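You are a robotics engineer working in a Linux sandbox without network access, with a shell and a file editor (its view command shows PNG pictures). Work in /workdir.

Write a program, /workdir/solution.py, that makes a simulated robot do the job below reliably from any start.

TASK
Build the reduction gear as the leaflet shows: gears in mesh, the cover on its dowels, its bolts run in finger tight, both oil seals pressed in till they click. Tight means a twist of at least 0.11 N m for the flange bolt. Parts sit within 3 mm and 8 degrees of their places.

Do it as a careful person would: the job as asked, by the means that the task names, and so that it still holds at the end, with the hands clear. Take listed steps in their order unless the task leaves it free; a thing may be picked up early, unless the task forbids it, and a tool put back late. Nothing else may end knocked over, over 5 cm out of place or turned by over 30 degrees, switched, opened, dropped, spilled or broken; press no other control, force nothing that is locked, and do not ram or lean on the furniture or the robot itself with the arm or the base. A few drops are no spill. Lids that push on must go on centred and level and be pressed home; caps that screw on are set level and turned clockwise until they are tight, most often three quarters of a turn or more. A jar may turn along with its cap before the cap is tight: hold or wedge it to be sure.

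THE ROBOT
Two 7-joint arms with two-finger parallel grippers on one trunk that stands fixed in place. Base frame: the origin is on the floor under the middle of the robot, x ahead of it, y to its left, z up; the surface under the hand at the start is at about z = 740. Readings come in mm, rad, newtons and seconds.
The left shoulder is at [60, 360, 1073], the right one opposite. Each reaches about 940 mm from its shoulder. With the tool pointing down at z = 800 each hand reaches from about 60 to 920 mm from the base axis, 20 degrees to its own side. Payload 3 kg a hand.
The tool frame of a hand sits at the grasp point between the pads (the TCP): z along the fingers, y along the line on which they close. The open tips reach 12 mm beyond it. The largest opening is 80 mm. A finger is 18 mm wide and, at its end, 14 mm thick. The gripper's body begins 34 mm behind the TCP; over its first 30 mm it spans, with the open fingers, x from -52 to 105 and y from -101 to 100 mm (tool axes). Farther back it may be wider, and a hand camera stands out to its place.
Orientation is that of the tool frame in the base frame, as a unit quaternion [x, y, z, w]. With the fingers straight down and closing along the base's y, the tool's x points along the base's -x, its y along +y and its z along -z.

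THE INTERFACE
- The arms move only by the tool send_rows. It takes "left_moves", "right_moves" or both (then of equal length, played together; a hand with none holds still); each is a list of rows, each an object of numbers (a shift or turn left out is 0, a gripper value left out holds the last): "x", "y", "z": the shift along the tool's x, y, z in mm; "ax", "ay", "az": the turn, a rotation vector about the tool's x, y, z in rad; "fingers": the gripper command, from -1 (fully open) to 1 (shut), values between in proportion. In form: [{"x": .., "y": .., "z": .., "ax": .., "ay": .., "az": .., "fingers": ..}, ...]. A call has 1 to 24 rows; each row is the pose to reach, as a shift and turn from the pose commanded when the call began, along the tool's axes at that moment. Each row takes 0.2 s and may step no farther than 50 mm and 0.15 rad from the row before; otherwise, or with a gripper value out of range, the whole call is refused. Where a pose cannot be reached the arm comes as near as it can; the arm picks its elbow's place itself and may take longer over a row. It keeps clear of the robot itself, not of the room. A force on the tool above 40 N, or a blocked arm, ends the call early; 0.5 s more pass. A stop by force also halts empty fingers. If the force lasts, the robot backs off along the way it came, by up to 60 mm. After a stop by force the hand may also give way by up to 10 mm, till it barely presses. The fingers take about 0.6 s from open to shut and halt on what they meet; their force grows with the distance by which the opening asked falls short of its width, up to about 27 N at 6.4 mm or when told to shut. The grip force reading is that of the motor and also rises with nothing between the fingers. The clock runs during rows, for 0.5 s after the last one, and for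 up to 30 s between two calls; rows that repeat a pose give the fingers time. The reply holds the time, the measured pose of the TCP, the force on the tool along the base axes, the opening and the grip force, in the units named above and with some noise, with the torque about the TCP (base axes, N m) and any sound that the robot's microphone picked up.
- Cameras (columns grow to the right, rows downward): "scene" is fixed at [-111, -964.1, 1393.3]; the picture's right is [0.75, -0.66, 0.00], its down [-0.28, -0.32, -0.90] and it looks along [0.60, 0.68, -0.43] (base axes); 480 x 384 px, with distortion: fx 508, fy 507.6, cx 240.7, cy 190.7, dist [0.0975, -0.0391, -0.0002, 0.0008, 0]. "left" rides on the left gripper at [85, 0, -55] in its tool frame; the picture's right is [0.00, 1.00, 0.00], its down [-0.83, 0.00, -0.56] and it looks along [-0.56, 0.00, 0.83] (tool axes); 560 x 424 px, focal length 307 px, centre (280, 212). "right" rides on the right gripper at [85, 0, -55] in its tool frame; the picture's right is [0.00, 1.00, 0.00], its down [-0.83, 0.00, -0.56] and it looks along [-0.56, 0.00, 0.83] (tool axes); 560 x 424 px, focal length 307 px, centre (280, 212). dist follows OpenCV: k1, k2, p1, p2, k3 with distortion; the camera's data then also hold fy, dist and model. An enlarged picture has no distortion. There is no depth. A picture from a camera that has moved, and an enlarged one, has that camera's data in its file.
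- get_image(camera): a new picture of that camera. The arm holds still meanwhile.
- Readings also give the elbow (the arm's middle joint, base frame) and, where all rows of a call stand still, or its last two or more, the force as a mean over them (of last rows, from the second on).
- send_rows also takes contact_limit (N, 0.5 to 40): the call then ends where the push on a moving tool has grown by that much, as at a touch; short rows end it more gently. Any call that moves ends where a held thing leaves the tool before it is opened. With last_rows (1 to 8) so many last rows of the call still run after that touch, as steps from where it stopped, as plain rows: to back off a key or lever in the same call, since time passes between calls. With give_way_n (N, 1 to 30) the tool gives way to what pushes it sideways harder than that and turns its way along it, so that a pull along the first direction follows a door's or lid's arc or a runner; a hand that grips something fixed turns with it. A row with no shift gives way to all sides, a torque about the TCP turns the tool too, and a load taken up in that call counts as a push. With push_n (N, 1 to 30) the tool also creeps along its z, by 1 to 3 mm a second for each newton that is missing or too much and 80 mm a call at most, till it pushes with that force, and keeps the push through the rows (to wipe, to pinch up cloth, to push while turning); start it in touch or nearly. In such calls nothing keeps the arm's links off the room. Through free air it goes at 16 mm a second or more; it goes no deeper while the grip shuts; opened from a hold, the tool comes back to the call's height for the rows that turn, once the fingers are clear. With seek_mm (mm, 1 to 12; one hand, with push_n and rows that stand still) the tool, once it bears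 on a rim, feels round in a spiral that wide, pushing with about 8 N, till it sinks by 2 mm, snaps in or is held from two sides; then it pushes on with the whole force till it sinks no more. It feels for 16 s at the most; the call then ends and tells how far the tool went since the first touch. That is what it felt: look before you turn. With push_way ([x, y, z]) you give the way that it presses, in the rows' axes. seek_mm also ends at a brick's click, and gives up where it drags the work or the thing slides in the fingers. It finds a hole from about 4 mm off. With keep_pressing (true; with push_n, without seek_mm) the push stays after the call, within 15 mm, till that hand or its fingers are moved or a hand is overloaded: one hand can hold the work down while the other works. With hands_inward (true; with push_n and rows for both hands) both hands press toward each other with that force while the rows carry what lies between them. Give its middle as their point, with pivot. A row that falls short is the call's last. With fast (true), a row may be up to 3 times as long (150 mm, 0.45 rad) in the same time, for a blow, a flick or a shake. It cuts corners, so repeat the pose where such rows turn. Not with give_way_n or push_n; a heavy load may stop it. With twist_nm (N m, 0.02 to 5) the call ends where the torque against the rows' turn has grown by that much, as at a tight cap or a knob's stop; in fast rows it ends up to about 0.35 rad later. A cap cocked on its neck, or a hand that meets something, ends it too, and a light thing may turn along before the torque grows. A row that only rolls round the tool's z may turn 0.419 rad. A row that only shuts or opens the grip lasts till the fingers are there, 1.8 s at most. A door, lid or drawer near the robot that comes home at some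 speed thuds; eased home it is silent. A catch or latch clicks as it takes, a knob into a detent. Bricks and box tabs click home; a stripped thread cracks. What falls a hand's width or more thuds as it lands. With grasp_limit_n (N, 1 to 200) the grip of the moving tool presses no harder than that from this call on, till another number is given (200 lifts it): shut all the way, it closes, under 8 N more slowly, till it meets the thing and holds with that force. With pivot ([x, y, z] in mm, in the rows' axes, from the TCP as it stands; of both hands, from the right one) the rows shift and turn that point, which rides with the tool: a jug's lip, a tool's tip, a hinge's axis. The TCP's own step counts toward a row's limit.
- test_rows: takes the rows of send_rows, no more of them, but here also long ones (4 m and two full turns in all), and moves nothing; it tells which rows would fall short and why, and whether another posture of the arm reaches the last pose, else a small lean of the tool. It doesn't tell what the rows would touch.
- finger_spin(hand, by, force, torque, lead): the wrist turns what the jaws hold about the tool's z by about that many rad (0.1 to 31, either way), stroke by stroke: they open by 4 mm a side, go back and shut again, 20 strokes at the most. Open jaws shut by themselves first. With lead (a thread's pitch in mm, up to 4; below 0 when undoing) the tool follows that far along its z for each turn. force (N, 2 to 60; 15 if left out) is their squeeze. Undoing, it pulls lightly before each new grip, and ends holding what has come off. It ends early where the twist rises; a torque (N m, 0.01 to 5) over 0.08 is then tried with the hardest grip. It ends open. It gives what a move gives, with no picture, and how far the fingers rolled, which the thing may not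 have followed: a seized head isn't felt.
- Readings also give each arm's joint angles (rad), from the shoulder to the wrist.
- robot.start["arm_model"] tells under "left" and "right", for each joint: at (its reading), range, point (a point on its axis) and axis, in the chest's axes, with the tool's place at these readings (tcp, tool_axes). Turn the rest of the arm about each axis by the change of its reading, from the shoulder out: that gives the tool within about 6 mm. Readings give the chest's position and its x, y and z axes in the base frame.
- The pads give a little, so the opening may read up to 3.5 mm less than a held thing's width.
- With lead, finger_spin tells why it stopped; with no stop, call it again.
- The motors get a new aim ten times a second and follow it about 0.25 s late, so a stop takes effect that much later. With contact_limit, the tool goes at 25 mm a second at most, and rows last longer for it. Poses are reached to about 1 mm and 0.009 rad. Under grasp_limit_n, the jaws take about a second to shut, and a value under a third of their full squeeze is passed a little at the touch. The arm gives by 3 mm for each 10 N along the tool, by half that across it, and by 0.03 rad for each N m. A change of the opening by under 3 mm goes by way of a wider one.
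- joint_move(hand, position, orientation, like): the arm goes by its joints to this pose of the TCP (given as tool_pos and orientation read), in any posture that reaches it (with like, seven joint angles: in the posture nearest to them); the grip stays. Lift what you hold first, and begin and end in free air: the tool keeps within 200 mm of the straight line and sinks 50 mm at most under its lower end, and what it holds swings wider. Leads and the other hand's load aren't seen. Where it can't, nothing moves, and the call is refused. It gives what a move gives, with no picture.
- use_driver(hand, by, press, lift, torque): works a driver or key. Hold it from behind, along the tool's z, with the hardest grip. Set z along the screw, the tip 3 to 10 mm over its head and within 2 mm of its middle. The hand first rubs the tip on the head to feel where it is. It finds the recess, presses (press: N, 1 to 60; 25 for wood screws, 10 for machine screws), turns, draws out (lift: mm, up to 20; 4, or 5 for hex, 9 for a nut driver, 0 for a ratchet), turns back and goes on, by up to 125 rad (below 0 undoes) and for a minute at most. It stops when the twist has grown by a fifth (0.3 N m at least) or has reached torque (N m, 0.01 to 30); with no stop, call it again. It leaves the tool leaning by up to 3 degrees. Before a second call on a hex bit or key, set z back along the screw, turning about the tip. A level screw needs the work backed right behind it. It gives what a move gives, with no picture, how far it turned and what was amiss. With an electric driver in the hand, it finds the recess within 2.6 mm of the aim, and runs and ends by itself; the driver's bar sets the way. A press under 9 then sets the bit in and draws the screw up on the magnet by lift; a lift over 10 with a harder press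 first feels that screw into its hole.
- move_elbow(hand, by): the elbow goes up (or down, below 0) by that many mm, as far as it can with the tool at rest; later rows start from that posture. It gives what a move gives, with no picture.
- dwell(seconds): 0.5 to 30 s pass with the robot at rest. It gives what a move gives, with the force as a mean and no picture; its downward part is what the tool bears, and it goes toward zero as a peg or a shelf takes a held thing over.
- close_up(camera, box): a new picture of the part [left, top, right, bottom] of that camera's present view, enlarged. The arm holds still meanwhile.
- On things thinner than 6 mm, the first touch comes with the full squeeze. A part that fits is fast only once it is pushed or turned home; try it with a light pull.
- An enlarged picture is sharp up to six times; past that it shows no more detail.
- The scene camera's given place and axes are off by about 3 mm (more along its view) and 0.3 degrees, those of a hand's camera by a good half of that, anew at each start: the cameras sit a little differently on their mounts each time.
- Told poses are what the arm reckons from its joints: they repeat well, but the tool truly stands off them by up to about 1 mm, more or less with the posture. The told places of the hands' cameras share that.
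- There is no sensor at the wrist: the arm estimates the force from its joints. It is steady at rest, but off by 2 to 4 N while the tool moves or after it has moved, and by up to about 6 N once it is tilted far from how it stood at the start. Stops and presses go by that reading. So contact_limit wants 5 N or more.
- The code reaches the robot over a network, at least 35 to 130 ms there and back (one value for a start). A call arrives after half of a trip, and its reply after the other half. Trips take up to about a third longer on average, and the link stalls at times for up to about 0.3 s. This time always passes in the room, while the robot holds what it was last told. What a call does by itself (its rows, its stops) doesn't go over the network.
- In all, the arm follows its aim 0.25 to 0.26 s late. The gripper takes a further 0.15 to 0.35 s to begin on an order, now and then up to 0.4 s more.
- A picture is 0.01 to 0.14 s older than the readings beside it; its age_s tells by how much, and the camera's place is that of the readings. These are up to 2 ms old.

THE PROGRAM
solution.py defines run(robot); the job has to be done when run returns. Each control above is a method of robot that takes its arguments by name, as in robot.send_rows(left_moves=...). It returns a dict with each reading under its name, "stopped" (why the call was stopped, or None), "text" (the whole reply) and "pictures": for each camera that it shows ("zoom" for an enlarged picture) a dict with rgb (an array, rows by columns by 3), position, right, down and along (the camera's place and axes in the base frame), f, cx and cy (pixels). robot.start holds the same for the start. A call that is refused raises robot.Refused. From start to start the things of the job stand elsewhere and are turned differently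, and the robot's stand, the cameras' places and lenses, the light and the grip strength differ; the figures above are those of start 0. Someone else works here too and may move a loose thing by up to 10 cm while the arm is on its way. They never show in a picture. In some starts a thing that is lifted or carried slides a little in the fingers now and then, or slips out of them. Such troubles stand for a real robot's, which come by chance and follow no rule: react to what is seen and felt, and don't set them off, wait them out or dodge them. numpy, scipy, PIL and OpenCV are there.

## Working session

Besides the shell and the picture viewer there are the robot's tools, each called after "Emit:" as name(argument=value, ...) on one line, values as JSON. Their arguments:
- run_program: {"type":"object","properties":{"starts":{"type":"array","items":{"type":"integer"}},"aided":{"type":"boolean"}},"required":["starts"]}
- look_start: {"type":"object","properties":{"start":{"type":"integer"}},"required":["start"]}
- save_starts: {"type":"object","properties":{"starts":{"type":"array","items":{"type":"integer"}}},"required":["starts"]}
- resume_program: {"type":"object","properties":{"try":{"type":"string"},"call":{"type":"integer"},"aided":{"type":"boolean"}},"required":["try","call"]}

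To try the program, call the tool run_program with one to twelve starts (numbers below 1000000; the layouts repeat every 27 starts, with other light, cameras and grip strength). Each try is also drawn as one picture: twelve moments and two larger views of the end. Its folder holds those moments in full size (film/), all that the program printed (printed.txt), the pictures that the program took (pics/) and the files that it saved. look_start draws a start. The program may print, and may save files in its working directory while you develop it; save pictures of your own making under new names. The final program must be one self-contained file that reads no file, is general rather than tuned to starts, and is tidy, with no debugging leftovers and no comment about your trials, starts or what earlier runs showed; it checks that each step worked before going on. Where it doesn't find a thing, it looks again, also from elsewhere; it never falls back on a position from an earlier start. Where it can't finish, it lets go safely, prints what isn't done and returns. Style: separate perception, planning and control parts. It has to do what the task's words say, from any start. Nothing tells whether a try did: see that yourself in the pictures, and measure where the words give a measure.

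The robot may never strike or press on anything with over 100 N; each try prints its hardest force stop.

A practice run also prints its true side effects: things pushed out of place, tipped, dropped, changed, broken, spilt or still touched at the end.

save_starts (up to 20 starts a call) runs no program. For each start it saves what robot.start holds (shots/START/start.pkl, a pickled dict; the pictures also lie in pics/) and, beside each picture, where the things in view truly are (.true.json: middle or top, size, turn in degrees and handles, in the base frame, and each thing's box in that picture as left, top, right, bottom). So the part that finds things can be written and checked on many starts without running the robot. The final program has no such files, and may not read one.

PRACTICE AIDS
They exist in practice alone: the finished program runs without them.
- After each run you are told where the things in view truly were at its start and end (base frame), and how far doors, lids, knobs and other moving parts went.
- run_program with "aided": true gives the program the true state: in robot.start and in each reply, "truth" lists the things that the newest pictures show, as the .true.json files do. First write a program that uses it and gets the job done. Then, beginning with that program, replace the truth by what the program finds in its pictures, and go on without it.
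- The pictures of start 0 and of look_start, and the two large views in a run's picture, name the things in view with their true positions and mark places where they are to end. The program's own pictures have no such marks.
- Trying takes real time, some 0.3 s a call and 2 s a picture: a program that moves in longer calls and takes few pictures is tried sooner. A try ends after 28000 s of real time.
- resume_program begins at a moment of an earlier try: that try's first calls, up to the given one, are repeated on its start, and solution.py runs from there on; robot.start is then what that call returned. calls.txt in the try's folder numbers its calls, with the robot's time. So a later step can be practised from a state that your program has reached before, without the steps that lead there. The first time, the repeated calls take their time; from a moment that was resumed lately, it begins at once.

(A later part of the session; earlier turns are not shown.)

View /tmp/m.png

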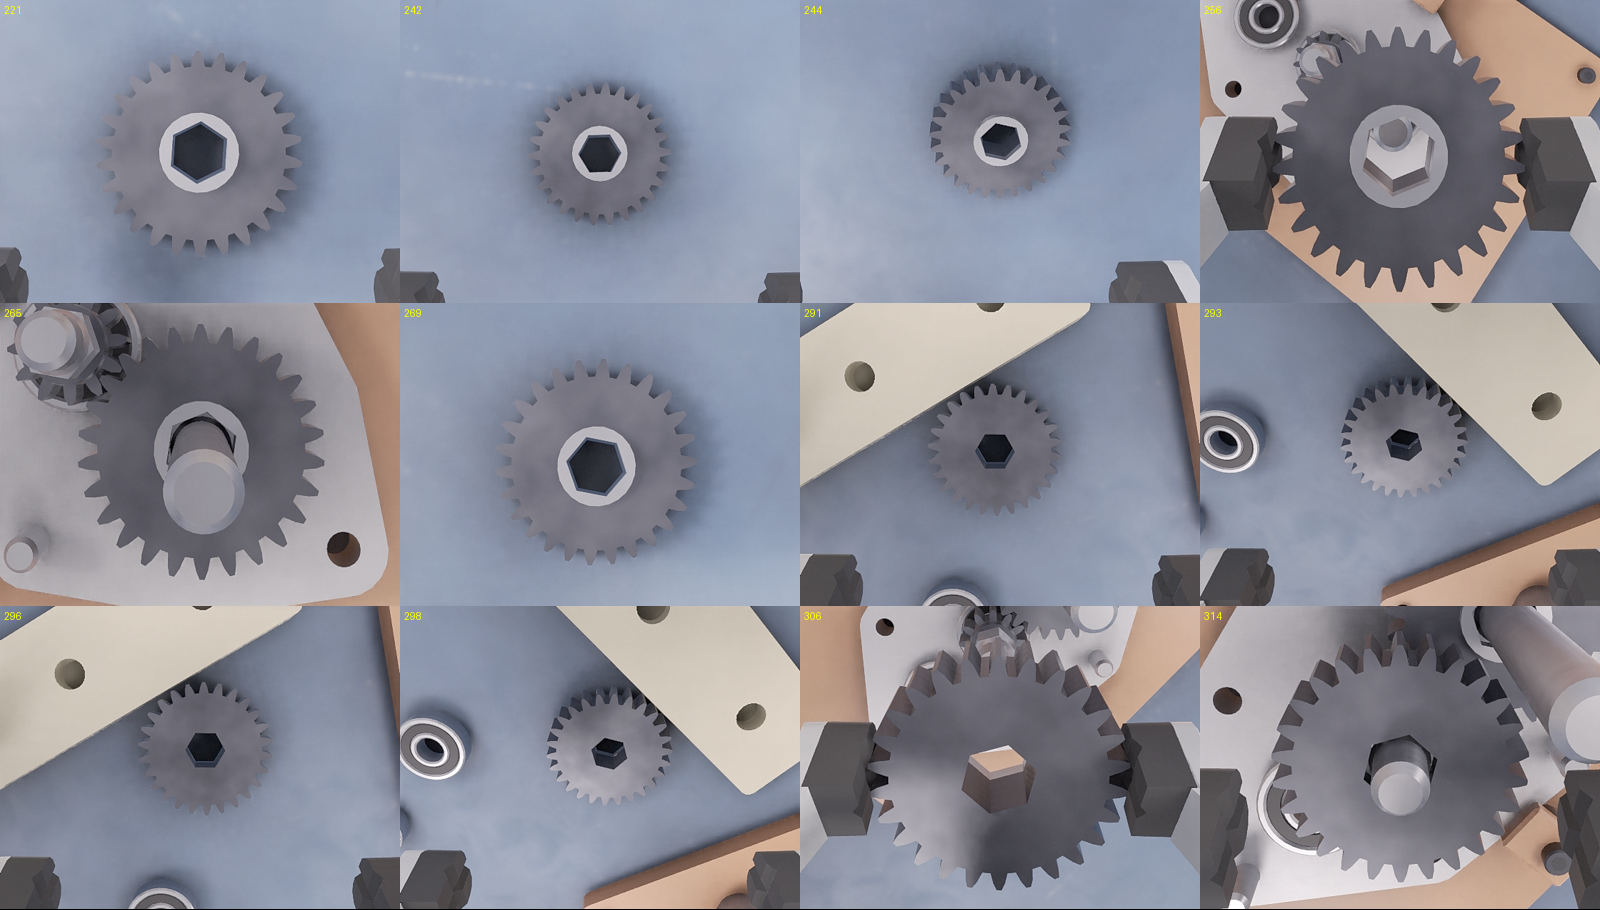

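```bash
cd /workdir; sed -n 1,193p src/f_plan.py
```

```text
# ======================================================================================
# Planning
# ======================================================================================

LEFT, RIGHT = 1.0, -1.0
OPEN = 80.0
FINGERS_DOWN = np.diag([-1.0, 1.0, -1.0])
SHOULDER = np.array([60.0, 360.0, 1073.0])
UPPER_ARM, FOREARM, FOREARM_KINK_RAD = 326.6, 392.8, 0.21
WRIST_BACK, WRIST_ASIDE = 207.0, 88.0
EASY_REACH, FULL_REACH = 695.0, 714.0
BODY_BOXES = (((-22, -101, -100), (22, 101, -34)), ((-52, -20, -95), (-22, 20, -51)),
              ((62, -24, -80), (105, 24, -36)), ((22, -14, -105), (80, 14, -68)))
WRIST_RADIUS = 56.0
FLAT_ALLOWANCE = 4.0
TRAVEL_CLEARANCE = 14.0


def attitude(azimuth, lean):
    """The tool's rotation with its camera toward the azimuth, and the fingers leaning that way."""
    return about_z(azimuth - 180) @ turn((0, np.radians(lean), 0)) @ FINGERS_DOWN


def azimuth_of(tool, sign):
    """The azimuth as the wrist of that side (1 left, -1 right) is wound up for it."""
    return 60 * sign + wrap(heading(tool[:3, 1]) + 90 - 60 * sign)


def lean_of(tool):
    return float(np.degrees(np.arctan2(tool[2, 0], -tool[2, 2])))


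def aimed_at(point, distance, azimuth, lean):
    """The tool pose whose camera has the point in the middle of its picture."""
    rotation = attitude(azimuth, lean)
    return pose(point - rotation @ (CAMERA_MOUNT[:3, 3] + distance * CAMERA_MOUNT[:3, 2]), rotation)


def resting_pose(sign):
    return pose((620, 410 * sign, TABLE + 200), attitude(15 * sign, 5))


def bearing_from_shoulder(point, sign):
    return heading(point - SHOULDER * (1, sign, 1))


def wrist_place(tool, sign):
    """Where the wrist has to be for that pose, seen from the shoulder."""
    flange = tool[:3, 3] - WRIST_BACK * tool[:3, 2] - SHOULDER * (1, sign, 1)
    return flange - WRIST_ASIDE * unit(flange - (flange @ tool[:3, 2]) * tool[:3, 2])


def stretch(tool, sign):
    return float(np.linalg.norm(wrist_place(tool, sign)))


def wrist_bend(tool, sign):
    """How far the hand is bent away from the forearm's line; below 0 where it is bent backward."""
    wrist = wrist_place(tool, sign)
    length = np.linalg.norm(wrist)
    at_wrist = np.arccos(np.clip((FOREARM ** 2 + length ** 2 - UPPER_ARM ** 2) / (2 * FOREARM * length), -1, 1))
    aside = unit(np.cross(UP, wrist))
    forearm = turn(aside * (at_wrist + FOREARM_KINK_RAD)) @ unit(wrist)
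    down, across = tool[:3, 2] @ np.cross(aside, forearm), abs(tool[:3, 2] @ aside)
    bend = np.degrees(np.arccos(np.clip(tool[:3, 2] @ forearm, -1, 1)))
    return float(bend if down > -0.5 * across else -bend)


def within_reach(tool, sign, reach=EASY_REACH + 10):
    """The pose, drawn toward the shoulder as far as the arm needs."""
    while stretch(tool, sign) > reach:
        tool = shifted(tool, -0.5 * level(bearing_from_shoulder(tool[:3, 3], sign)))
    return tool


def box_skin(low, high, step):
    axes = [np.linspace(a, b, int((b - a) / step) + 2) for a, b in zip(low, high)]
    points = np.stack(np.meshgrid(*axes), axis=-1).reshape(-1, 3)
    return points[((points == low) | (points == high))[:, :2].any(axis=1) | (points[:, 2] == high[2])]


@lru_cache(maxsize=None)
def hand_points(gap):
    """Points on the outside of the hand and its wrist, in the tool's frame."""
    fingers = [box_skin(*box, 3.5) for box in finger_boxes(gap)]
    wrist = [ring_edge((0, 0), WRIST_RADIUS, -back)[::12, :3] for back in range(110, 260, 12)]
    return np.vstack(fingers + [box_skin(*box, 6.0) for box in BODY_BOXES] + wrist)


@dataclass(eq=False)
class Thing:
    """A part or a piece of furniture, where it is believed to be. A stray one is not known to
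    stand where it was laid out: it may rest on anything, at any tilt. misses holds the poses of
    the tool in which it could not be taken."""
    kind: object
    frame: np.ndarray
    rack: object = None
    stray: bool = False
    misses: list = field(default_factory=list)

    @property
    def foot(self):
        return self.frame[:3, 3]

    @property
    def middle(self):
        return apply(self.frame, self.kind.middle)

    def room(self):
        """The blocks that it takes up, and their frame."""
        if not lies(self.frame):
            return self.kind.blocks, self.frame
        run, rise = np.hypot(*self.frame[:2, 2]), self.frame[2, 2]
        blocks = [Block((run * (high - low) / 2, wide * radius), 0,
                        tall * radius + max(rise * low, rise * high), (run * (low + high) / 2, 0))
                  for radius, low, high in self.kind.sections for wide, tall in ((1.0, 0.5), (0.6, 1.0))]
        return blocks, upright(self.foot, heading(self.frame[:3, 2]))

    def doubt(self, tool):
        """The cost of trying again much as in a miss."""
        return sum(60 * np.exp(-np.sum((turn_of(step[:3, :3]) / 0.4) ** 2 + (step[:3, 3] / 4) ** 2))
                   for step in (inverse(miss) @ tool for miss in self.misses))


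def without(things, one):
    return [thing for thing in things if thing is not one]


class Scene:
    """All that stands on the table, as room to keep out of. The heights of the table and of the
    furniture are known well, so they may count as lower by an allowance."""

    def __init__(self, things):
        self.blocks = [(block, frame, inverse(frame), isinstance(thing.kind, Furniture))
                       for thing in things for blocks, frame in [thing.room()] for block in blocks]
        corners = [apply(frame, corners_of(*block.bounds)) for block, frame, *_ in self.blocks]
        self.corners = np.reshape(corners, (-1, 8, 3))
        self.low, self.high = self.corners.min(axis=1), self.corners.max(axis=1)

    def clearance(self, points, enough, allowance=FLAT_ALLOWANCE, table=True):
        """The least distance of the points from anything, up to enough."""
        low, high = points.min(axis=0) - enough, points.max(axis=0) + enough
        least = min(enough, points[:, 2].min() - TABLE + allowance) if table else enough
        for index in np.flatnonzero((self.high > low).all(axis=1) & (self.low < high)[:, :2].all(axis=1)):
            block, _, to_block, flat = self.blocks[index]
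            near = points[points[:, 2] < self.high[index, 2] + least] + flat * allowance * UP
            least = block.distance(apply(to_block, near)).min(initial=least)
        return float(least)

    def tops(self, places):
        """The places, each at the height of the table or of what stands there."""
        points = np.array(places, float) * (1, 1, 0) + TABLE * UP
        for (block, _, to_block, _), top in zip(self.blocks, self.high[:, 2]):
            points[(block.outside(apply(to_block, points)[:, :2]) < 0) & (points[:, 2] < top), 2] = top
        return points

    def raised(self, tool, points, clearance):
        """The pose, lifted till the points, which ride with it, are that clear of everything."""
        while self.clearance(apply(tool, points), clearance) < clearance:
            tool = shifted(tool, 4 * UP)
        return tool

    def strain(self, tool, gap, sign):
        """How awkward the pose is for the arm and how tight for the hand; infinite if it won't do."""
        reach = stretch(tool, sign)
        swivel = sign * (azimuth_of(tool, sign) - bearing_from_shoulder(tool[:3, 3], sign))
        if reach > FULL_REACH or not -32 < swivel < 205 or tool[2, 2] > -0.5:
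            return np.inf
        points, bend = apply(tool, hand_points(gap)), wrist_bend(tool, sign)
        room = self.clearance(points, 7.0) if bend > -27 else 0.0
        if room < 1.0 or (room < FLAT_ALLOWANCE and self.clearance(points, 1.0, allowance=1.5) < 1.0):
            return np.inf
        across = max(-sign * tool[1, 3], 0)
        return ((7 - room) ** 2 + (max(reach - EASY_REACH, 0) / 4) ** 2 + (min(bend - 5, 0) / 4) ** 2
                + ((swivel - 15) / 45) ** 2 + (across / 50) ** 2)

    def route(self, start, goal, points, sign, floor):
        """Poses that lead up from start, over all that is in the way, and down to goal. On the way
        the points, which ride with the tool, stay above the height floor."""
        ends = np.array([(*tool[:2, 3], azimuth_of(tool, sign), lean_of(tool)) for tool in (start, goal)])
        count = int(np.abs((ends[1] - ends[0]) / (12, 12, 6, 6)).max()) + 2
        way = [pose((x, y, 0), attitude(azimuth, lean)) for x, y, azimuth, lean in np.linspace(*ends, count)]
        height = max(start[2, 3], goal[2, 3], floor - apply(way[0], points)[:, 2].min())
        for tool in way:
            height = self.raised(shifted(tool, height * UP), points[::2], TRAVEL_CLEARANCE)[2, 3]
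        legs = int(np.abs(ends[1, 2:] - ends[0, 2:]).max() / 45) + 1
        tops = [start, *(way[leg * count // legs] for leg in range(1, legs)), goal]
        return [within_reach(shifted(tool, (height - tool[2, 3]) * UP), sign, FULL_REACH) for tool in tops] + [goal]


@dataclass(frozen=True)
```

```bash
cd /workdir; sed -n 240,400p src/f_plan.py; sed -n 470,580p src/f_plan.py
```

```text
class EndGrip(Grip):
    """A grip on the two ends of a lying part; its height counts from the part's axis."""

    @property
    def centre(self):
        return self.width / 2 * UP

    def tool(self, frame, azimuth):
        axis, side = frame[:3, 2], unit(np.cross(frame[:3, 2], UP))
        across = pose(apply(frame, self.centre), np.array([side, axis, np.cross(side, axis)]).T)
        return across @ super().tool(np.eye(4), azimuth)

    def azimuths(self, frame):
        return 0, 180


def tip_reach(lean):
    """How far below the TCP the lowest corner of the fingertips is at that lean."""
    return 12 * np.cos(np.radians(lean)) + 9 * abs(np.sin(np.radians(lean)))


def fingertips(lean, height, gap, short=0.0):
    """A touch of the fingertips' lowest edge at that height on a part, that far short of its axis."""
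    return Grip(lean, height, 12 * np.sin(np.radians(lean)) - 9 * np.cos(np.radians(lean)) + short, gap)


def face_height(shape):
    """The height of the face on which the fingertips can press."""
    return shape.solids[0].bounds[1, 2] if shape is GEAR else shape.height


def side_grip(lean, at, width, sink, **options):
    """A grip across a lying part, at that distance from its foot, with the lowest corner of the
    fingertips below its axis by sink."""
    side, slant = np.sign(lean), abs(abs(lean) - 90)
    along = at - 4 * side * np.sin(np.radians(slant))
    return Grip(lean, along - tip_reach(lean), side * (tip_reach(slant) - sink), width, **options)


@dataclass
class Move:
    """A way to bring a part to the pose target: the arm, the grip and the tool's pose to pick it.
    A detour ends on the table. A shove has no grip, and starts with the shut fingers at pick:
    beside the part, or on top of it if it is a drag."""
    strain: float
    part: Thing
    sign: float
    grip: Grip
    pick: np.ndarray
    target: np.ndarray
    detour: bool = False
    drag: bool = False


def ways_to_pick(scene, parts, grip, sign, limit):
    """Each way to take one of the parts with that grip: its strain, the part, the azimuth and the tool's pose."""
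    ways = []
    for part in parts:
        for azimuth in grip.azimuths(part.frame):
            tool = grip.tool(part.frame, azimuth)
            ways.append((scene.strain(tool, grip.opening, sign) + part.doubt(tool), part, azimuth, tool))
    return [way for way in ways if way[0] < limit]


def plan_move(things, parts, foot, yaws, grips, signs, limit):
    """The least awkward way to stand one of the parts at foot, or None. yaws holds the yaws that
    it may have there and the cost of each, or is None where any will do; limit is for the pick."""
    here, circle, best = Scene(things), span(180, 4), None
    for (rank, grip), sign in product(enumerate(grips), signs):
        if best is not None and best.strain < 3 * rank + 4:
            break
        picks = ways_to_pick(here, parts, grip, sign, limit)
        end = upright(foot + grip.early * UP, 0 if yaws is None else yaws[0][0])
        there = Scene([thing for thing in things if [thing] != parts] + [Thing(parts[0].kind, end)])
        strains = [min(there.strain(grip.tool(end, azimuth), grip.loose + 2, sign), 1e4) for azimuth in circle if picks]
        for strain, part, azimuth, tool in picks:
            free = yaws is None or lies(part.frame)
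            places, costs = (circle, 0.0) if free else (wrap(azimuth + yaws[0] - yaw_of(part.frame)), yaws[1])
            totals = strain + np.interp(places, circle, strains) + costs + 3 * rank
            if totals.min() < (200 if best is None else best.strain):
                target = grip.tool(end, places[totals.argmin()]) @ inverse(tool) @ part.frame
                best = Move(totals.min(), part, sign, grip, tool, target)
    return best


def free_stops(things, part, twists):
    """Poses in which the part could rest on the table, well clear of all else; the nearest first."""
    scene, shape = Scene(without(things, part)), part.kind
    places = [np.array([x, y, TABLE]) for x in range(610, 836, 45) for y in range(-405, 406, 45)]
    for place, twist in product(sorted(places, key=lambda place: apart(place, part.foot)), twists):
        stop = shape.resting(place, upright(place, twist) @ part.frame)
        if scene.clearance(apply(stop, shape.skin), 24, table=False) == 24:
            yield stop


def plan_detour(things, part, grips, serves, signs):
    """A move of the part to a place on the table, or None; serves tells whether it is of use there."""
    others, here = without(things, part), Scene(things)
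    picks = [(strain + cost, sign, grip, tool) for (cost, grip), sign in product(grips, signs)
             for strain, _, _, tool in ways_to_pick(here, [part], grip, sign, 120)]
    picks = sorted(picks, key=lambda pick: pick[0])[:20]
    twists = sorted(span(180, 20)[1:] if lies(part.frame) else span(50, 25), key=abs)
    for stop in islice(free_stops(things, part, twists), len(picks) and 30 * len(twists)):
        there, change = Scene(others + [Thing(part.kind, stop)]), stop @ inverse(part.frame)
        moves = [Move(strain + there.strain(change @ tool, grip.loose + 2, sign), part, sign, grip, tool, stop, True)
                 for strain, sign, grip, tool in picks if strain < picks[0][0] + 20]
        best = min(moves, key=lambda move: move.strain)
        if best.strain < picks[0][0] + 50 and serves(others, Thing(part.kind, stop)):
            return best
    return None


def plan_shove(things, part, grips, signs):
    """A level push that gets the part to where one of the grips has room, or else nearer, or None.
    A ring that stands on its rim is pushed so high that it tips over."""
    shape, others = part.kind, without(things, part)
    here, around, own = Scene(things), Scene(others), Scene([part])
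    skin = apply(part.frame, shape.skin)
    core = part.middle + 0.9 * (skin[::3] - part.middle)
    floor = part.middle[2] if lies(part.frame) and not shape.slim else skin[:, 2].min()
    rises = [rise for rise in (2, 5, 9, 15) if floor + rise < skin[:, 2].max() - 3]
    room = min(around.clearance(core, 2, table=False), 2) - 0.5

    def starts(angle, sign):
        for quarter, lean, aside, rise in product(range(4), (5, 20, 35), (0, -7, 7), rises):
            tips = Grip(lean, floor + rise - part.middle[2], 12 * np.sin(np.radians(lean)), 0)
            tool = tips.tool(pose(part.middle + aside * level(angle + 90)), angle + 90 * quarter)
            while (gap := own.clearance(apply(tool, hand_points(0)), 4, table=False)) < 3.9:
                tool = shifted(tool, -max(4 - gap, 1) * level(angle))
            yield here.strain(tool, 0, sign) + part.doubt(tool) + abs(aside) + rise, sign, tool

    def serves(moved):
        there = Scene(others + [moved])
        return any(ways_to_pick(there, [moved], grip, sign, 50)
                   for cost, grip in grips if cost < 10 for sign in (LEFT, RIGHT))

    fallback = None
    for length, angle in product((16, 32, 48, 64), heading(part.frame[:3, 2]) + np.arange(0, 360, 30)):
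        steps = [share * length * level(angle) for share in (0.25, 0.5, 0.75, 1)]
        moved = Thing(shape, shifted(part.frame, steps[-1]))
        if moved.middle[0] < 570 or any(around.clearance(core + step, 2, table=False) < room for step in steps):
            continue
        useful = serves(moved)
        if useful or (moved.middle[0] < max(part.middle[0], 850) and (fallback is None or length <= 32)):
            ways = [start for sign in signs for start in starts(angle, sign) if start[0] < 90]
            ways.sort(key=lambda start: start[0])
            moves = (Move(strain, part, sign, None, tool, moved.frame) for strain, sign, tool in ways
                     if all(around.strain(shifted(tool, step + 4 * level(angle)), 0, sign) < 90 for step in steps))
            move = next(moves, None)
            if move and useful:
                return move
            fallback = move or fallback
    return fallback


def plan_drag(things, part, signs):
    """A pull with the fingertips on a ring that stands too far off to be gripped, or None."""
    shape, around, moves = part.kind, Scene(without(things, part)), []
    if lies(part.frame) or shape not in RINGS:
    *[Seat(f"{hole} bolt", BOLT, at, 0, 0.5, 52, "cover") for hole, at in BOLT_HOLES.items()],
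    *[Seat(f"{axis} seal", SEAL, AXES[axis], 56.5, 61.5, LONG_TOP, f"{axis} shaft") for axis in ("output", "input")],
]
NEEDED = Counter(seat.shape for seat in SEATS)

GRIPS = {
    BEARING: [Grip(lean, 4, 0, 32) for lean in (15, 22)],
    DOWEL: [Grip(lean, 14, -2, 8) for lean in (18, 26)],
    SHORT_PINION: [Grip(lean, 41, -2, 12) for lean in (16, 24)],
    OUTPUT_SHAFT: [Grip(lean, 62, 0, 12) for lean in (16, 24)],
    LONG_PINION: [Grip(lean, 62, 0, 12) for lean in (16, 24)],
    GEAR: [Grip(lean, 2, ahead, 55.3, 90 + 180 / GEAR_TEETH, 360 / GEAR_TEETH)
           for lean, ahead in ((22, 0), (32, 4), (38, 5), (44, 5))],
    SLEEVE: [Grip(lean, height, 0, 17.8) for lean, height in ((20, 4), (30, 4), (20, 7), (28, 7))],
    COVER: [Grip(lean, height, 0, 28) for lean, height in ((20, 57), (26, 57), (20, 60), (26, 62))],
    BOLT: [Grip(lean, 61.5, 0, 13, 90, 60) for lean in (10, 20, 28, 5)],
    SEAL: [Grip(lean, 4, 0, 26) for lean in (15, 25)],
}
# For a lying part: where along it the fingers may take it, with its width there.
SIDE_HOLDS = {
    DOWEL: ((14, 8), (21, 8), (7, 8)),
    SHORT_PINION: ((48.5, 12), (18.5, 27.6)),
    OUTPUT_SHAFT: ((36, 12), (55, 12), (76, 12)),
    LONG_PINION: ((54, 12), (76, 12), (16, 16.2)),
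    SLEEVE: ((7.5, 17.8),),
    BOLT: ((42, 7.4), (26, 7.4), (10, 7.4), (61, 17.2)),
}
# Grips so aslant from the side of a lying part's head that the hand can tip it upright.
RAISING_GRIPS = {
    DOWEL: [side_grip(-40, 21, 8, 4.2, early=5)],
    SHORT_PINION: [side_grip(-51, 48.5, 12, 4.5, spare=13)],
    OUTPUT_SHAFT: [side_grip(-42, 74, 12, 5)],
    LONG_PINION: [side_grip(-47, 74, 12, 5.5)],
    SLEEVE: [side_grip(-40, 7.5, 17.8, 7, early=10)],
    BOLT: [side_grip(-40, 43, 7.4, 6, spare=19, slack=15, early=36)],
}


def grips_across(shape):
    """Grips across a lying part, each with a cost."""
    styles = [(0, {}), (8, dict(spare=5)), (11, dict(spare=7, roll=22)),
              *[(16, dict(spare=18, roll=11, skew=skew)) for skew in (-28, 28)]]
    return [(3 + 2 * rank + cost + extra, side_grip(lean, at, width, sink, **style))
            for rank, (at, width) in enumerate(SIDE_HOLDS.get(shape, ())) for sink, cost in ((4, 0), (1.5, 18))
            for lean in (-86, 94, -76, 104, -65, 115, -52, 128) for extra, style in styles]


def grips_on_ends(shape):
    """Grips on the two ends of a lying part that is short enough, each with a cost."""
    if not shape.slim or shape.height + 9 > OPEN:
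        return []
    return [(cost + abs(ahead) + 2 * (9 - spare),
             EndGrip(lean, -sink, ahead + 9 * np.sin(np.radians(lean)), shape.height, spare=spare))
            for (sink, cost), lean, ahead, spare in product(((3.5, 0), (1, 14)), (5, 20, 35), (0, 6, -6), (9, 5))]


def grips_to_shift(part):
    """The grips that will do to put the part elsewhere on the table, each with a cost."""
    if lies(part.frame):
        return grips_across(part.kind) + grips_on_ends(part.kind)
    plain = GRIPS[part.kind]
    others = [replace(plain[0], lean=lean, height=plain[0].height + rise, spare=spare)
              for rise, spare, lean in product((0, 2), (9, 5), (5, 20, 35, 50, -15))]
    return [(rank / 2, grip) for rank, grip in enumerate(plain + others)]


def seat_yaws(seat, base, fitted):
    """The yaws that the part may have in its seat, with the cost of each; None if any will do."""
    if seat.shape is COVER:
        return np.array([yaw_of(base)]), np.zeros(1)
    if seat.shape is not GEAR and seat.mate is None:
        return None
    yaws = np.arange(0, 360, 0.25)
    costs = np.zeros(len(yaws))
    if seat.shape is GEAR:
        guide = fitted[seat.guide]
        costs += (wrap(yaws - yaw_of(guide.frame) - HEX_CORNER[guide.kind], 60) / 0.8) ** 2
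    if seat.mate is not None:
        costs += (mesh_error(fitted[seat.mate], seat.shape, apply(base, (*seat.at, 0)), yaws) / 10) ** 2
    return yaws[costs < 30], costs[costs < 30]


def plan_step(things, loose, parts, foot, yaws, signs=(LEFT, RIGHT)):
    """The next move toward having one of the parts at foot, or None: straight there if that can be
    done, else to a handier place first. Failing that, a loose thing in the way is put aside, or
    the part is dragged nearer or pushed into the open."""
    def direct(things, parts, signs=(LEFT, RIGHT), limit=None):
        if lies(parts[0].frame):
            return plan_move(things, parts, foot, yaws, RAISING_GRIPS.get(parts[0].kind, ()), signs, limit or 22)
        return plan_move(things, parts, foot, yaws, GRIPS[parts[0].kind], signs, limit or 60)

    def handy(others, stop):
        return direct(others + [stop], [stop], limit=16) is not None

    def elsewhere(_, stop):
        return apart(stop.foot, parts[0].foot) > 40

    def out_of_the_way(others, stop):
        return min(apart(stop.foot, part.foot) for part in parts) > 200 and direct(others + [stop], parts) is not None

    move = direct(things, parts, signs)
    for part in parts:
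        move = move or plan_detour(things, part, grips_to_shift(part), handy, signs)
    move = move or direct(things, parts, signs, 120)
    if move is None and parts[0].stray:
        move = plan_detour(things, parts[0], grips_to_shift(parts[0]), elsewhere, signs)
    for other in loose:
        near = other not in parts and any(apart(other.foot, part.foot) < 200 for part in parts)
        if move is None and near and direct(without(things, other), parts):
            move = plan_detour(things, other, grips_to_shift(other), out_of_the_way, signs)
    return move or plan_drag(things, parts[0], signs) or plan_shove(things, parts[0], grips_to_shift(parts[0]), signs)
```

```bash
cd /workdir; sed -n 40,126p src/a_head.py; sed -n 100,254p src/b_shapes.py
```

```text
def turn_of(rotation):
    return Rotation.from_matrix(rotation).as_rotvec()


def about_z(angle):
    return turn(UP * np.radians(angle))


def upright(position, yaw=0.0):
    return pose(position, about_z(yaw))


def inverse(frame):
    return pose(-frame[:3, :3].T @ frame[:3, 3], frame[:3, :3].T)


def apply(frame, points):
    return np.asarray(points, float) @ frame[:3, :3].T + frame[:3, 3]


def shifted(frame, by):
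    return pose(frame[:3, 3] + by, frame[:3, :3])


def turned(frame, rotation, pivot):
    """The frame after a rotation, given in the outer axes, about the point pivot."""
    return pose(pivot + rotation @ (frame[:3, 3] - pivot), rotation @ frame[:3, :3])


def unit(vectors):
    vectors = np.asarray(vectors, float)
    return vectors / np.maximum(np.linalg.norm(vectors, axis=-1, keepdims=True), 1e-12)


def wrap(angle, period=360.0):
    return (angle + period / 2) % period - period / 2


def heading(vector):
    return float(np.degrees(np.arctan2(vector[1], vector[0])))


def yaw_of(frame):
    return heading(frame[:3, 0])


def tilt_of(frame):
    return float(np.degrees(np.arccos(np.clip(frame[2, 2], -1, 1))))


def lies(frame):
    return tilt_of(frame) > 45


def level(angle):
    """The level direction with that heading."""
    return np.array([np.cos(np.radians(angle)), np.sin(np.radians(angle)), 0.0])


def swing(start, end):
    """The shortest rotation that takes the direction start to the direction end."""
    axis = np.cross(unit(start), unit(end))
    return turn(unit(axis) * np.arctan2(np.linalg.norm(axis), unit(start) @ unit(end)))


def levelled(frame):
    """The frame, turned about its origin till its axis is plumb."""
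    return turned(frame, swing(frame[:3, 2], UP), frame[:3, 3])


def apart(a, b):
    """The level distance of two points."""
    return float(np.hypot(a[0] - b[0], a[1] - b[1]))


def corners_of(low, high):
    return np.array([(x, y, z) for x in (low[0], high[0]) for y in (low[1], high[1]) for z in (low[2], high[2])])


def span(reach, step):
    """Steps from -reach to reach."""
    count = int(round(reach / step))
    return np.arange(-count, count + 1) * step



    def rounded(self):
        return Lathe(self.profile, self.at)

    def holds(self, points):
        radius = np.hypot(points[..., 0] - self.at[0], points[..., 1] - self.at[1])
        return self.region.holds(radius, points[..., 2])

    def edges(self, eye):
        found = [ring_edge(self.at, *corner) for corner, marked in zip(self.profile, self.marked) if marked]
        toward = eye[:2] - self.at
        for (r0, z0), (r1, z1) in zip(self.profile[:-1], self.profile[1:]):
            if r0 == r1 and z1 - z0 > 2 and 0 < r0 < 0.8 * np.linalg.norm(toward):
                spread = np.degrees(np.arccos(r0 / np.linalg.norm(toward)))
                for side in (-spread, spread):
                    x, y = self.at + r0 * level(heading(toward) + side)[:2]
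                    found.append(line_edge((x, y, z0), (x, y, z1)))
        return found


class Prism:
    """An upright solid with a polygon for its outline, and perhaps one for a bore."""

    def __init__(self, outline, low, high, bore=None, rims=None, posts=True):
        polygons = [outline] + ([] if bore is None else [bore])
        self.region = Region(outline, polygons[1:])
        self.bounds = np.array([[*outline.min(axis=0), low], [*outline.max(axis=0), high]])
        half = np.ptp(outline, axis=0) / 2
        round_one = disc(np.linalg.norm(outline, axis=1).max(), high)
        self.blocks = [round_one if half[1] < 1.3 * half[0] else Block(half, half[0], high, self.bounds[0, :2] + half)]
        self.lines = []
        for polygon in polygons:
            for a, b in zip(polygon, np.roll(polygon, -1, axis=0)):
                self.lines += [line_edge((*a, z), (*b, z))
                               for z in ((low, high) if rims is None else rims)]
                if posts:
                    self.lines.append(line_edge((*a, low), (*a, high), EDGE_STEP / 2))

    def rounded(self):
        radius, (low, high) = 0.97 * self.blocks[0].radius, self.bounds[:, 2]
        return Lathe([(0, low), (radius, low), (radius, high), (0, high)])

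    def holds(self, points):
        low, high = self.bounds[:, 2]
        return ((points[..., 2] > low + SKIN) & (points[..., 2] < high - SKIN)
                & self.region.holds(points[..., 0], points[..., 1]))

    def edges(self, eye):
        return self.lines


class Shape:
    """A part made of solids. period is the turn about its axis after which it looks the same
    (0 for a round part). A slim one is apt to lie on its side after a fall."""

    def __init__(self, name, solids, period=0.0):
        self.name, self.solids, self.period = name, solids, period
        bounds = np.array([solid.bounds for solid in solids])
        self.low, self.high = bounds[:, 0].min(axis=0), bounds[:, 1].max(axis=0)
        self.height = self.high[2]
        self.radius = np.abs(bounds[:, :, :2]).max()
        self.middle, self.size = UP * self.height / 2, max(self.height / 2, self.radius)
        self.slim = self.height > 1.5 * self.radius
        self.blocks = [block for solid in solids for block in solid.blocks]

    @cached_property
    def rough(self):
        """The shape to look for after a fall: a slim one without teeth and flats, as it may have rolled."""
        return Shape(self.name, [solid.rounded() for solid in self.solids]) if self.slim else self

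    @cached_property
    def sections(self):
        """A round shape as a row of cylinders, each with its radius and the heights of its ends."""
        profiles = [solid.rounded().profile for solid in self.solids]
        return [(max(r0, r1), z0, z1) for profile in profiles
                for (r0, z0), (r1, z1) in zip(profile[:-1], profile[1:]) if z1 > z0 + 1]

    @cached_property
    def bulk(self):
        """The point of its axis round which it shows best from afar."""
        if not self.slim:
            return self.middle
        radii, lows, highs = np.array(self.sections).T
        return UP * np.average((lows + highs) / 2, weights=radii ** 3 * (highs - lows))

    @cached_property
    def skin(self):
        """Points round its outside."""
        if self.slim:
            rings = {(0, 0, radius, z) for radius, low, high in self.sections
                     for z in np.linspace(low, high, int((high - low) / 12) + 2)}
        else:
            rings = {(block.at[0], block.at[1] + side * (block.half[1] - block.radius), block.radius, z)
                     for block in self.blocks for side in (-1, 1) for z in (0, block.top)}
        return np.vstack([ring_edge((x, y), radius, z)[::3, :3] for x, y, radius, z in sorted(rings)])

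    def resting(self, place, frame):
        """The pose in which it settles from the frame's attitude on a level top, its middle over place."""
        tilts = np.radians(np.arange(60, 120, 0.5) if lies(frame) else [0.0])
        radii, heights = np.hypot(*self.skin[:, :2].T), self.skin[:, 2] - self.height / 2
        rises = (np.outer(np.sin(tilts), radii) - np.outer(np.cos(tilts), heights)).max(axis=1)
        tilt, axis = tilts[rises.argmin()], frame[:3, 2]
        rotation = swing(axis, np.sin(tilt) * level(heading(axis)) + np.cos(tilt) * UP) @ frame[:3, :3]
        return pose(place + rises.min() * UP - rotation @ self.middle, rotation)

    def hides(self, points, eye):
        """Which of the points it hides from the eye; all is in its own frame."""
        rays = unit(eye - points)
        safe = np.where(np.abs(rays) < 1e-9, 1e-9, rays)
        hidden = np.zeros(len(points), bool)
        for solid in self.solids:
            walls = (solid.bounds[:, None, :] - points) / safe
            enter = np.maximum(walls.min(axis=0).max(axis=1), 0.0)
            leave = walls.max(axis=0).min(axis=1)
            crossing = np.flatnonzero((leave > enter) & ~hidden)
            if len(crossing):
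                length = (leave - enter)[crossing, None]
                shares = np.linspace(0, 1, int(np.clip(length.max() / 0.3, 8, 80))) ** 1.5
                along = enter[crossing, None] + length * shares
                samples = points[crossing, None] + along[..., None] * rays[crossing, None]
                hidden[crossing] = solid.holds(samples).any(axis=1)
        return hidden

    def edges(self, eye):
        """Points and directions of the edges that show from the eye."""
        edges = np.vstack([edge for solid in self.solids for edge in solid.edges(eye)])
        edges = edges[~self.hides(edges[:, :3], eye)]
        return edges[:, :3], edges[:, 3:]


@dataclass(eq=False)
class Furniture:
    """Something that only stands about; a rack has slots, each with the shape that it holds."""
    name: str
    blocks: list
    slots: tuple = ()


def hexagon(across_flats, first_corner=30.0):
    radius = across_flats / np.sqrt(3)
    return np.array([radius * level(first_corner + 60 * k)[:2] for k in range(6)])


def cogs(count, flank):
    """The outline of a gear with a tooth on the x axis; flank lists (radius, half thickness)."""
    tooth = [(r, -w) for r, w in flank] + [(r, w) for r, w in flank[::-1]]
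    return np.array([r * level(360 * k / count + np.degrees(w / r))[:2]
                     for k in range(count) for r, w in tooth])


def hull_of_discs(discs):
    points = np.vstack([ring_edge(at, radius, 0)[::3, :2] for at, radius in discs])
    return cv2.convexHull(points.astype(np.float32))[:, 0].astype(float)
```

```bash
cd /workdir; sed -n 130,321p src/d_vision.py; sed -n 56,82p src/c_parts.py; grep -l "stray gear" runs/*/log.txt | while read f; do echo $f $(grep "stray gear" $f | awk '{print $1":"$4}' | tr '\n' ' '); done
```

```text
                cos, sin = np.float32(np.cos(angle)), np.float32(np.sin(angle))
                across = np.maximum(xx * cos * cos + 2 * xy * cos * sin + yy * sin * sin, 0)
                sureness = saturate(across) * (across / (xx + yy + 1e-6)) ** 4
                if slack:
                    disc = cv2.getStructuringElement(cv2.MORPH_ELLIPSE, (2 * slack + 1,) * 2)
                    sureness = cv2.GaussianBlur(cv2.dilate(sureness, disc), (0, 0), 0.5 * slack + 0.3)
                maps.append(np.pad(sureness[1:-1, 1:-1], 1))
            self._maps[slack] = np.vstack(maps)
        return self._maps[slack]

    def nearest_edges(self, pixels, normals, reach):
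        """For each pixel, how far along its normal the likeliest edge lies, and how sure it is."""
        offsets = span(reach + 0.5, 0.5)
        tensor = sample(self.slopes(), pixels[:, None] + offsets[:, None] * normals[:, None])
        xx, xy, yy = np.moveaxis(tensor, -1, 0)
        nx, ny = normals[:, :1], normals[:, 1:]
        across = np.maximum(xx * nx * nx + 2 * xy * nx * ny + yy * ny * ny, 0)
        sureness = (saturate(across) * (across / (xx + yy + 1e-6)) ** 3)[:, 1:-1]
        slope = np.sqrt(across)
        sureness *= (slope[:, 1:-1] >= slope[:, :-2]) & (slope[:, 1:-1] > slope[:, 2:])
        merit = sureness * slope[:, 1:-1] ** 0.3 * np.exp(-(offsets[1:-1] / reach) ** 2)
        rows, best = np.arange(len(pixels)), merit.argmax(axis=1)
        weights = slope[rows[:, None], np.clip(best[:, None] + np.arange(-1, 4), 0, len(offsets) - 1)]
        weights = weights - weights.min(axis=1, keepdims=True) + 1e-9
        fine = (weights @ np.arange(-2, 3)) / weights.sum(axis=1)
        return offsets[best + 1] + 0.5 * fine, sureness[rows, best]


def finger_shadow(view, points):
    """Which of the points the fingers hide from the camera."""
    to_tool = inverse(view.tool)
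    local, eye = apply(to_tool, points), apply(to_tool, view.eye)
    rays = np.where(np.abs(eye - local) < 1e-9, 1e-9, eye - local)
    hidden = np.zeros(len(points), bool)
    for box in finger_boxes(view.gap, 0.5):
        walls = (box[:, None, :] - local) / rays
        enter, leave = walls.min(axis=0).max(axis=1), walls.max(axis=0).min(axis=1)
        hidden |= leave > np.maximum(enter, 0)
    return hidden


def visible_edges(view, shape, frame, others=()):
    """The edges of the shape at that pose which show in the view, in the shape's frame."""
    points, directions = shape.edges(apply(inverse(frame), view.eye))
    outer = apply(frame, points)
    sight = unit(outer - view.eye)
    shown = view.contains(view.project(outer)) & ~finger_shadow(view, outer)
    shown &= np.abs(np.sum(sight * (directions @ frame[:3, :3].T), axis=1)) < 0.98
    for other, place in others:
        to_other = inverse(place)
        shown[shown] = ~other.hides(apply(to_other, outer[shown]), apply(to_other, view.eye))
    return points[shown], directions[shown]


def edge_scores(view, points, directions, frames, shifts, slack):
    """For each of the poses at each of the shifts, the mean sureness that the edges lie where it puts them."""
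    pick = np.unique(np.linspace(0, len(points) - 1, 250 if len(shifts) < 500 else 100).astype(int))
    moves = np.float32(shifts @ view.camera[:3, :3]).T[:, :, None]
    (left, top), height, scores = np.float32(view.centre), len(view.rgb), []
    for frame in frames:
        outer = apply(frame, points[pick])
        normals = view.normals(outer, directions[pick] @ frame[:3, :3].T)
        bins = np.round(np.arctan2(normals[:, 1], normals[:, 0]) * DIRECTIONS / np.pi) % DIRECTIONS
        x, y, z = moves + np.float32(apply(inverse(view.camera), outer)).T[:, None]
        scale = view.focal / np.maximum(z, 1)
        rows = np.clip(top + y * scale, 0, height - 1) + np.float32(bins * height)
        scores.append(cv2.remap(view.edge_maps(slack), left + x * scale, rows, cv2.INTER_NEAREST).mean(axis=1))
    return np.array(scores)


@dataclass
class Fit:
    """A pose of a shape, and the share of its edges that the pictures bear out."""
    frame: np.ndarray
    score: float


@dataclass
class Belief:
    """What is known of a pose beforehand: the spread of the shift of the point pivot (mm) and
    of the turn about it (degrees), along the columns of axes."""
    frame: np.ndarray
    shift: tuple
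    twist: tuple
    pivot: np.ndarray = field(default_factory=lambda: np.zeros(3))
    axes: np.ndarray = field(default_factory=lambda: np.eye(3))


def refine(views, shape, frame, belief, others=(), reaches=(6, 4, 3, 2, 2, 2)):
    """Moves the pose till the shape's edges lie on those of the pictures."""
    spread = np.concatenate([belief.shift, np.radians(belief.twist)])
    whiten = np.kron(np.eye(2), belief.axes.T) / spread[:, None]
    edges, score = [], 0.0
    for index, reach in enumerate(reaches):
        if index in (0, 3):
            edges = [visible_edges(view, shape, frame, others) for view in views]
        pivot = apply(frame, belief.pivot)
        drift = np.concatenate([pivot - apply(belief.frame, belief.pivot),
                                turn_of(frame[:3, :3] @ belief.frame[:3, :3].T)])
        normal, pull = whiten.T @ whiten, -whiten.T @ whiten @ drift
        support = []
        for view, (points, directions) in zip(views, edges):
            if len(points) < 12:
                continue
            outer = apply(frame, points)
            pixels = view.project(outer)
            normals = view.normals(outer, directions @ frame[:3, :3].T)
            offsets, sureness = view.nearest_edges(pixels, normals, reach)
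            lever = np.stack([np.sum((view.project(outer + 0.01 * axis) - pixels) * normals, axis=1)
                              for axis in np.eye(3)], axis=1) / 0.01
            rows = np.hstack([lever, np.cross(outer - pivot, lever)])
            weights = sureness / (1 + (offsets / (0.5 * reach)) ** 2) * min(1.0, 100 / len(points))
            normal += rows.T @ (rows * weights[:, None])
            pull += rows.T @ (offsets * weights)
            support.append(sureness * np.exp(-(offsets / 2.0) ** 2))
        if not support:
            return Fit(frame, 0.0)
        step = np.linalg.solve(normal, pull)
        frame = shifted(turned(frame, turn(step[3:]), pivot), step[:3])
        score = float(np.concatenate(support).mean())
    return Fit(frame, score)


def best_fit(views, shape, frames, shifts, step, belief, others=(), tries=3):
    """Scores each of the poses at each of the shifts, which lie about step mm apart, and refines the best few."""
    scores = np.zeros((len(frames), len(shifts)))
    for view in views:
        points, directions = visible_edges(view, shape, belief.frame, others)
        if len(points) >= 12:
            slack = int(0.4 * step * view.scale(apply(belief.frame, belief.pivot)))
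            scores += edge_scores(view, points, directions, frames, shifts, slack)
    marks = [(0, 0, 0), (0, 0, shape.height), (shape.radius * bool(shape.period), 0, 0)]
    fits, tried = [], []
    for index in np.argsort(-scores, axis=None)[:3000]:
        frame = shifted(frames[index // len(shifts)], shifts[index % len(shifts)])
        if all(np.linalg.norm(apply(frame, marks) - other, axis=1).max() >= 2.5 * step for other in tried):
            fits.append(refine(views, shape, frame, belief, others))
            tried.append(apply(frame, marks))
        if len(fits) == tries:
            break
    return max(fits, key=lambda fit: fit.score)


def level_shifts(reach, step):
    """A round grid of level shifts."""
    return np.array([(x, y, 0) for x, y in product(span(reach, step), repeat=2) if np.hypot(x, y) <= reach + step / 2])


def spun(frame, yaws):
    """The frame, turned about its axis by each of the yaws."""
    return [frame @ upright((0, 0, 0), yaw) for yaw in yaws]


def box_points(shape, frame, margin=0.0):
    """Points round the shape at that pose, to frame a picture of it."""
    low, high = shape.low - margin, shape.high + margin
    if shape.period < 360:
        return apply(frame, np.vstack([ring_edge((0, 0), high[0], z)[::4, :3] for z in (low[2], high[2])]))
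    return apply(frame, corners_of(low, high))


def picture_box(camera, points):
    """The part of the camera's view to enlarge so that it shows the points."""
    local = apply(inverse(camera), points)
    pixels = np.clip(PICTURE_SIZE / 2 + PICTURE_FOCAL * local[:, :2] / np.maximum(local[:, 2:], 1.0), 0, PICTURE_SIZE)
    low, high = pixels.min(axis=0), pixels.max(axis=0)
    half = np.clip(((high - low) / PICTURE_SIZE).max(), 1 / 5.95, 1.0) * PICTURE_SIZE / 2
    middle = np.clip((low + high) / 2, half, PICTURE_SIZE - half)
    return [float(value) for value in (*(middle - half), *(middle + half))]


def calibrate(views, base):
    """Finds how the camera truly sits on its mount from views of the base, whose pose is known
    roughly. Returns the camera's correction and the base's pose, or None."""
    belief = Belief(base, (9, 9, 5), (1, 1, 4))
    fits = [best_fit([view], BASE, spun(base, span(3, 1)), level_shifts(9, 1), 1, belief) for view in views]
    seen = [(view.told, inverse(view.camera) @ fit.frame) for view, fit in zip(views, fits) if fit.score > 0.5]
    if len(seen) < 3:
        return None

    def unpack(x):
        return pose(x[:3], turn(np.radians(x[3:6]))), base @ upright(x[6:9], x[9])

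    def misfit(x):
        correction, place = unpack(x)
        errors = [x[:6] / (2, 2, 2, 0.3, 0.3, 0.3), [(place[2, 3] - TABLE - BASE_HEIGHT) / 0.6]]
        for told, relative in seen:
            error = inverse(place) @ told @ correction @ relative
            errors += [error[:3, 3] / (0.2, 0.2, 0.3), turn_of(error[:3, :3]) / (0.005, 0.005, 0.0007)]
        return np.concatenate(errors)

    return unpack(least_squares(misfit, np.zeros(10)).x)
    GEAR: Shape("bore of the gear", [Prism(hexagon(14.4, 0), 12, 15, rims=[15], posts=False)], 60),
    SHORT_PINION: Shape("flats of the pinion", [
        SHORT_PINION.solids[2], Lathe([(0, 38), (6, 38, 0), (6, 51.8, 0), (0, 51.8)])], 60)}

BASE_FLANK = [(9, -90), (35, -61), (54, -25), (55.5, -19), (49, 31), (46, 38), (9, 79)]
FIXTURE = Furniture("fixture", [
    Block((84.5, 117.5), 5, 10.5), *[disc(5, 16, at) for at in product((-72, 72), (-105, 105))]])
MOUNT = Furniture("base and its clamps", [
    ConvexBlock([(0, -94), *BASE_FLANK, (0, 84), *[(-x, y) for x, y in BASE_FLANK[::-1]]], 0),
    Block((13, 9), 3, 9, (-62, 5)), Block((13, 9), 3, 9, (62, -20.5))])
SHAFT_RACK = Furniture("shaft rack", [Block((25.5, 95.5), 4, 14)],
                       ((LONG_PINION, 62), (OUTPUT_SHAFT, 0), (SHORT_PINION, -62)))
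BOLT_RACK = Furniture("bolt rack", [Block((22, 70), 4, 34)], ((BOLT, 48), (BOLT, 0), (BOLT, -48)))
DOWEL_RACK = Furniture("dowel rack", [Block((20, 40), 4, 12.5)], ((DOWEL, 22), (DOWEL, -22)))
RACKS = (BOLT_RACK, DOWEL_RACK, SHAFT_RACK)
RACK_FLOOR = 4.0
LEAFLET = Furniture("leaflet", [Block((100, 215), 0, top, (100 + 0.55 * (top - 20), 0)) for top in range(20, 290, 20)])

# A finger in steps from its tip: half its width, its inner and outer face, its back and front end.
FINGER_STEPS = ((9, 0, 14.5, -6, 12), (10.5, 6, 20.5, -16, -6), (11.5, 7, 26.5, -34, -16))


def finger_boxes(gap, margin=0.0):
    """The two fingers as boxes (low corner, high corner) in the tool's frame."""
    boxes = [np.sort([(-half_x, side * (gap / 2 + inner), back), (half_x, side * (gap / 2 + outer), front)], axis=0)
             for half_x, inner, outer, back, front in FINGER_STEPS for side in (-1, 1)]
    return [box + np.array([[-margin], [margin]]) for box in boxes]
runs/033_start41/log.txt v0272_38:0.68 v0276_39:0.69
runs/033_start42/log.txt v0218_30:0.59 v0222_31:0.67
runs/035_start57/log.txt v0261_37:0.80 v0265_39:0.79 v0301_45:0.70 v0305_47:0.70
runs/035_start58/log.txt v0259_34:0.67 v0263_35:0.71 v0334_42:0.51 v0338_44:0.54 v0374_50:0.60 v0378_51:0.60 v0415_56:0.59 v0419_57:0.61
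runs/035_start59/log.txt v0273_39:0.73 v0277_41:0.77 v0313_47:0.68
runs/035_start60/log.txt v0245_37:0.67 v0249_39:0.69 v0294_45:0.69 v0298_47:0.77
runs/035_start61/log.txt v0255_35:0.69 v0259_37:0.77 v0302_43:0.55 v0306_44:0.55 v0342_49:0.62 v0346_50:0.62 v0382_55:0.62 v0386_56:0.53
runs/035_start62/log.txt v0246_37:0.73 v0250_39:0.75 v0292_45:0.66 v0296_47:0.70
runs/036_start59/log.txt v0313_1:0.66 v0317_3:0.74 v0326_5:0.22 v0342_6:0.71 v0346_8:0.73 v0355_10:0.65
runs/037_start70/log.txt v0261_40:0.57 v0265_42:0.61
runs/040_start81/log.txt v0269_36:0.65 v0273_38:0.64
runs/040_start83/log.txt v0220_30:0.76 v0224_32:0.75
runs/040_start89/log.txt v0211_30:0.68 v0215_32:0.67
runs/043_start97/log.txt v0264_34:0.59 v0268_36:0.66
```

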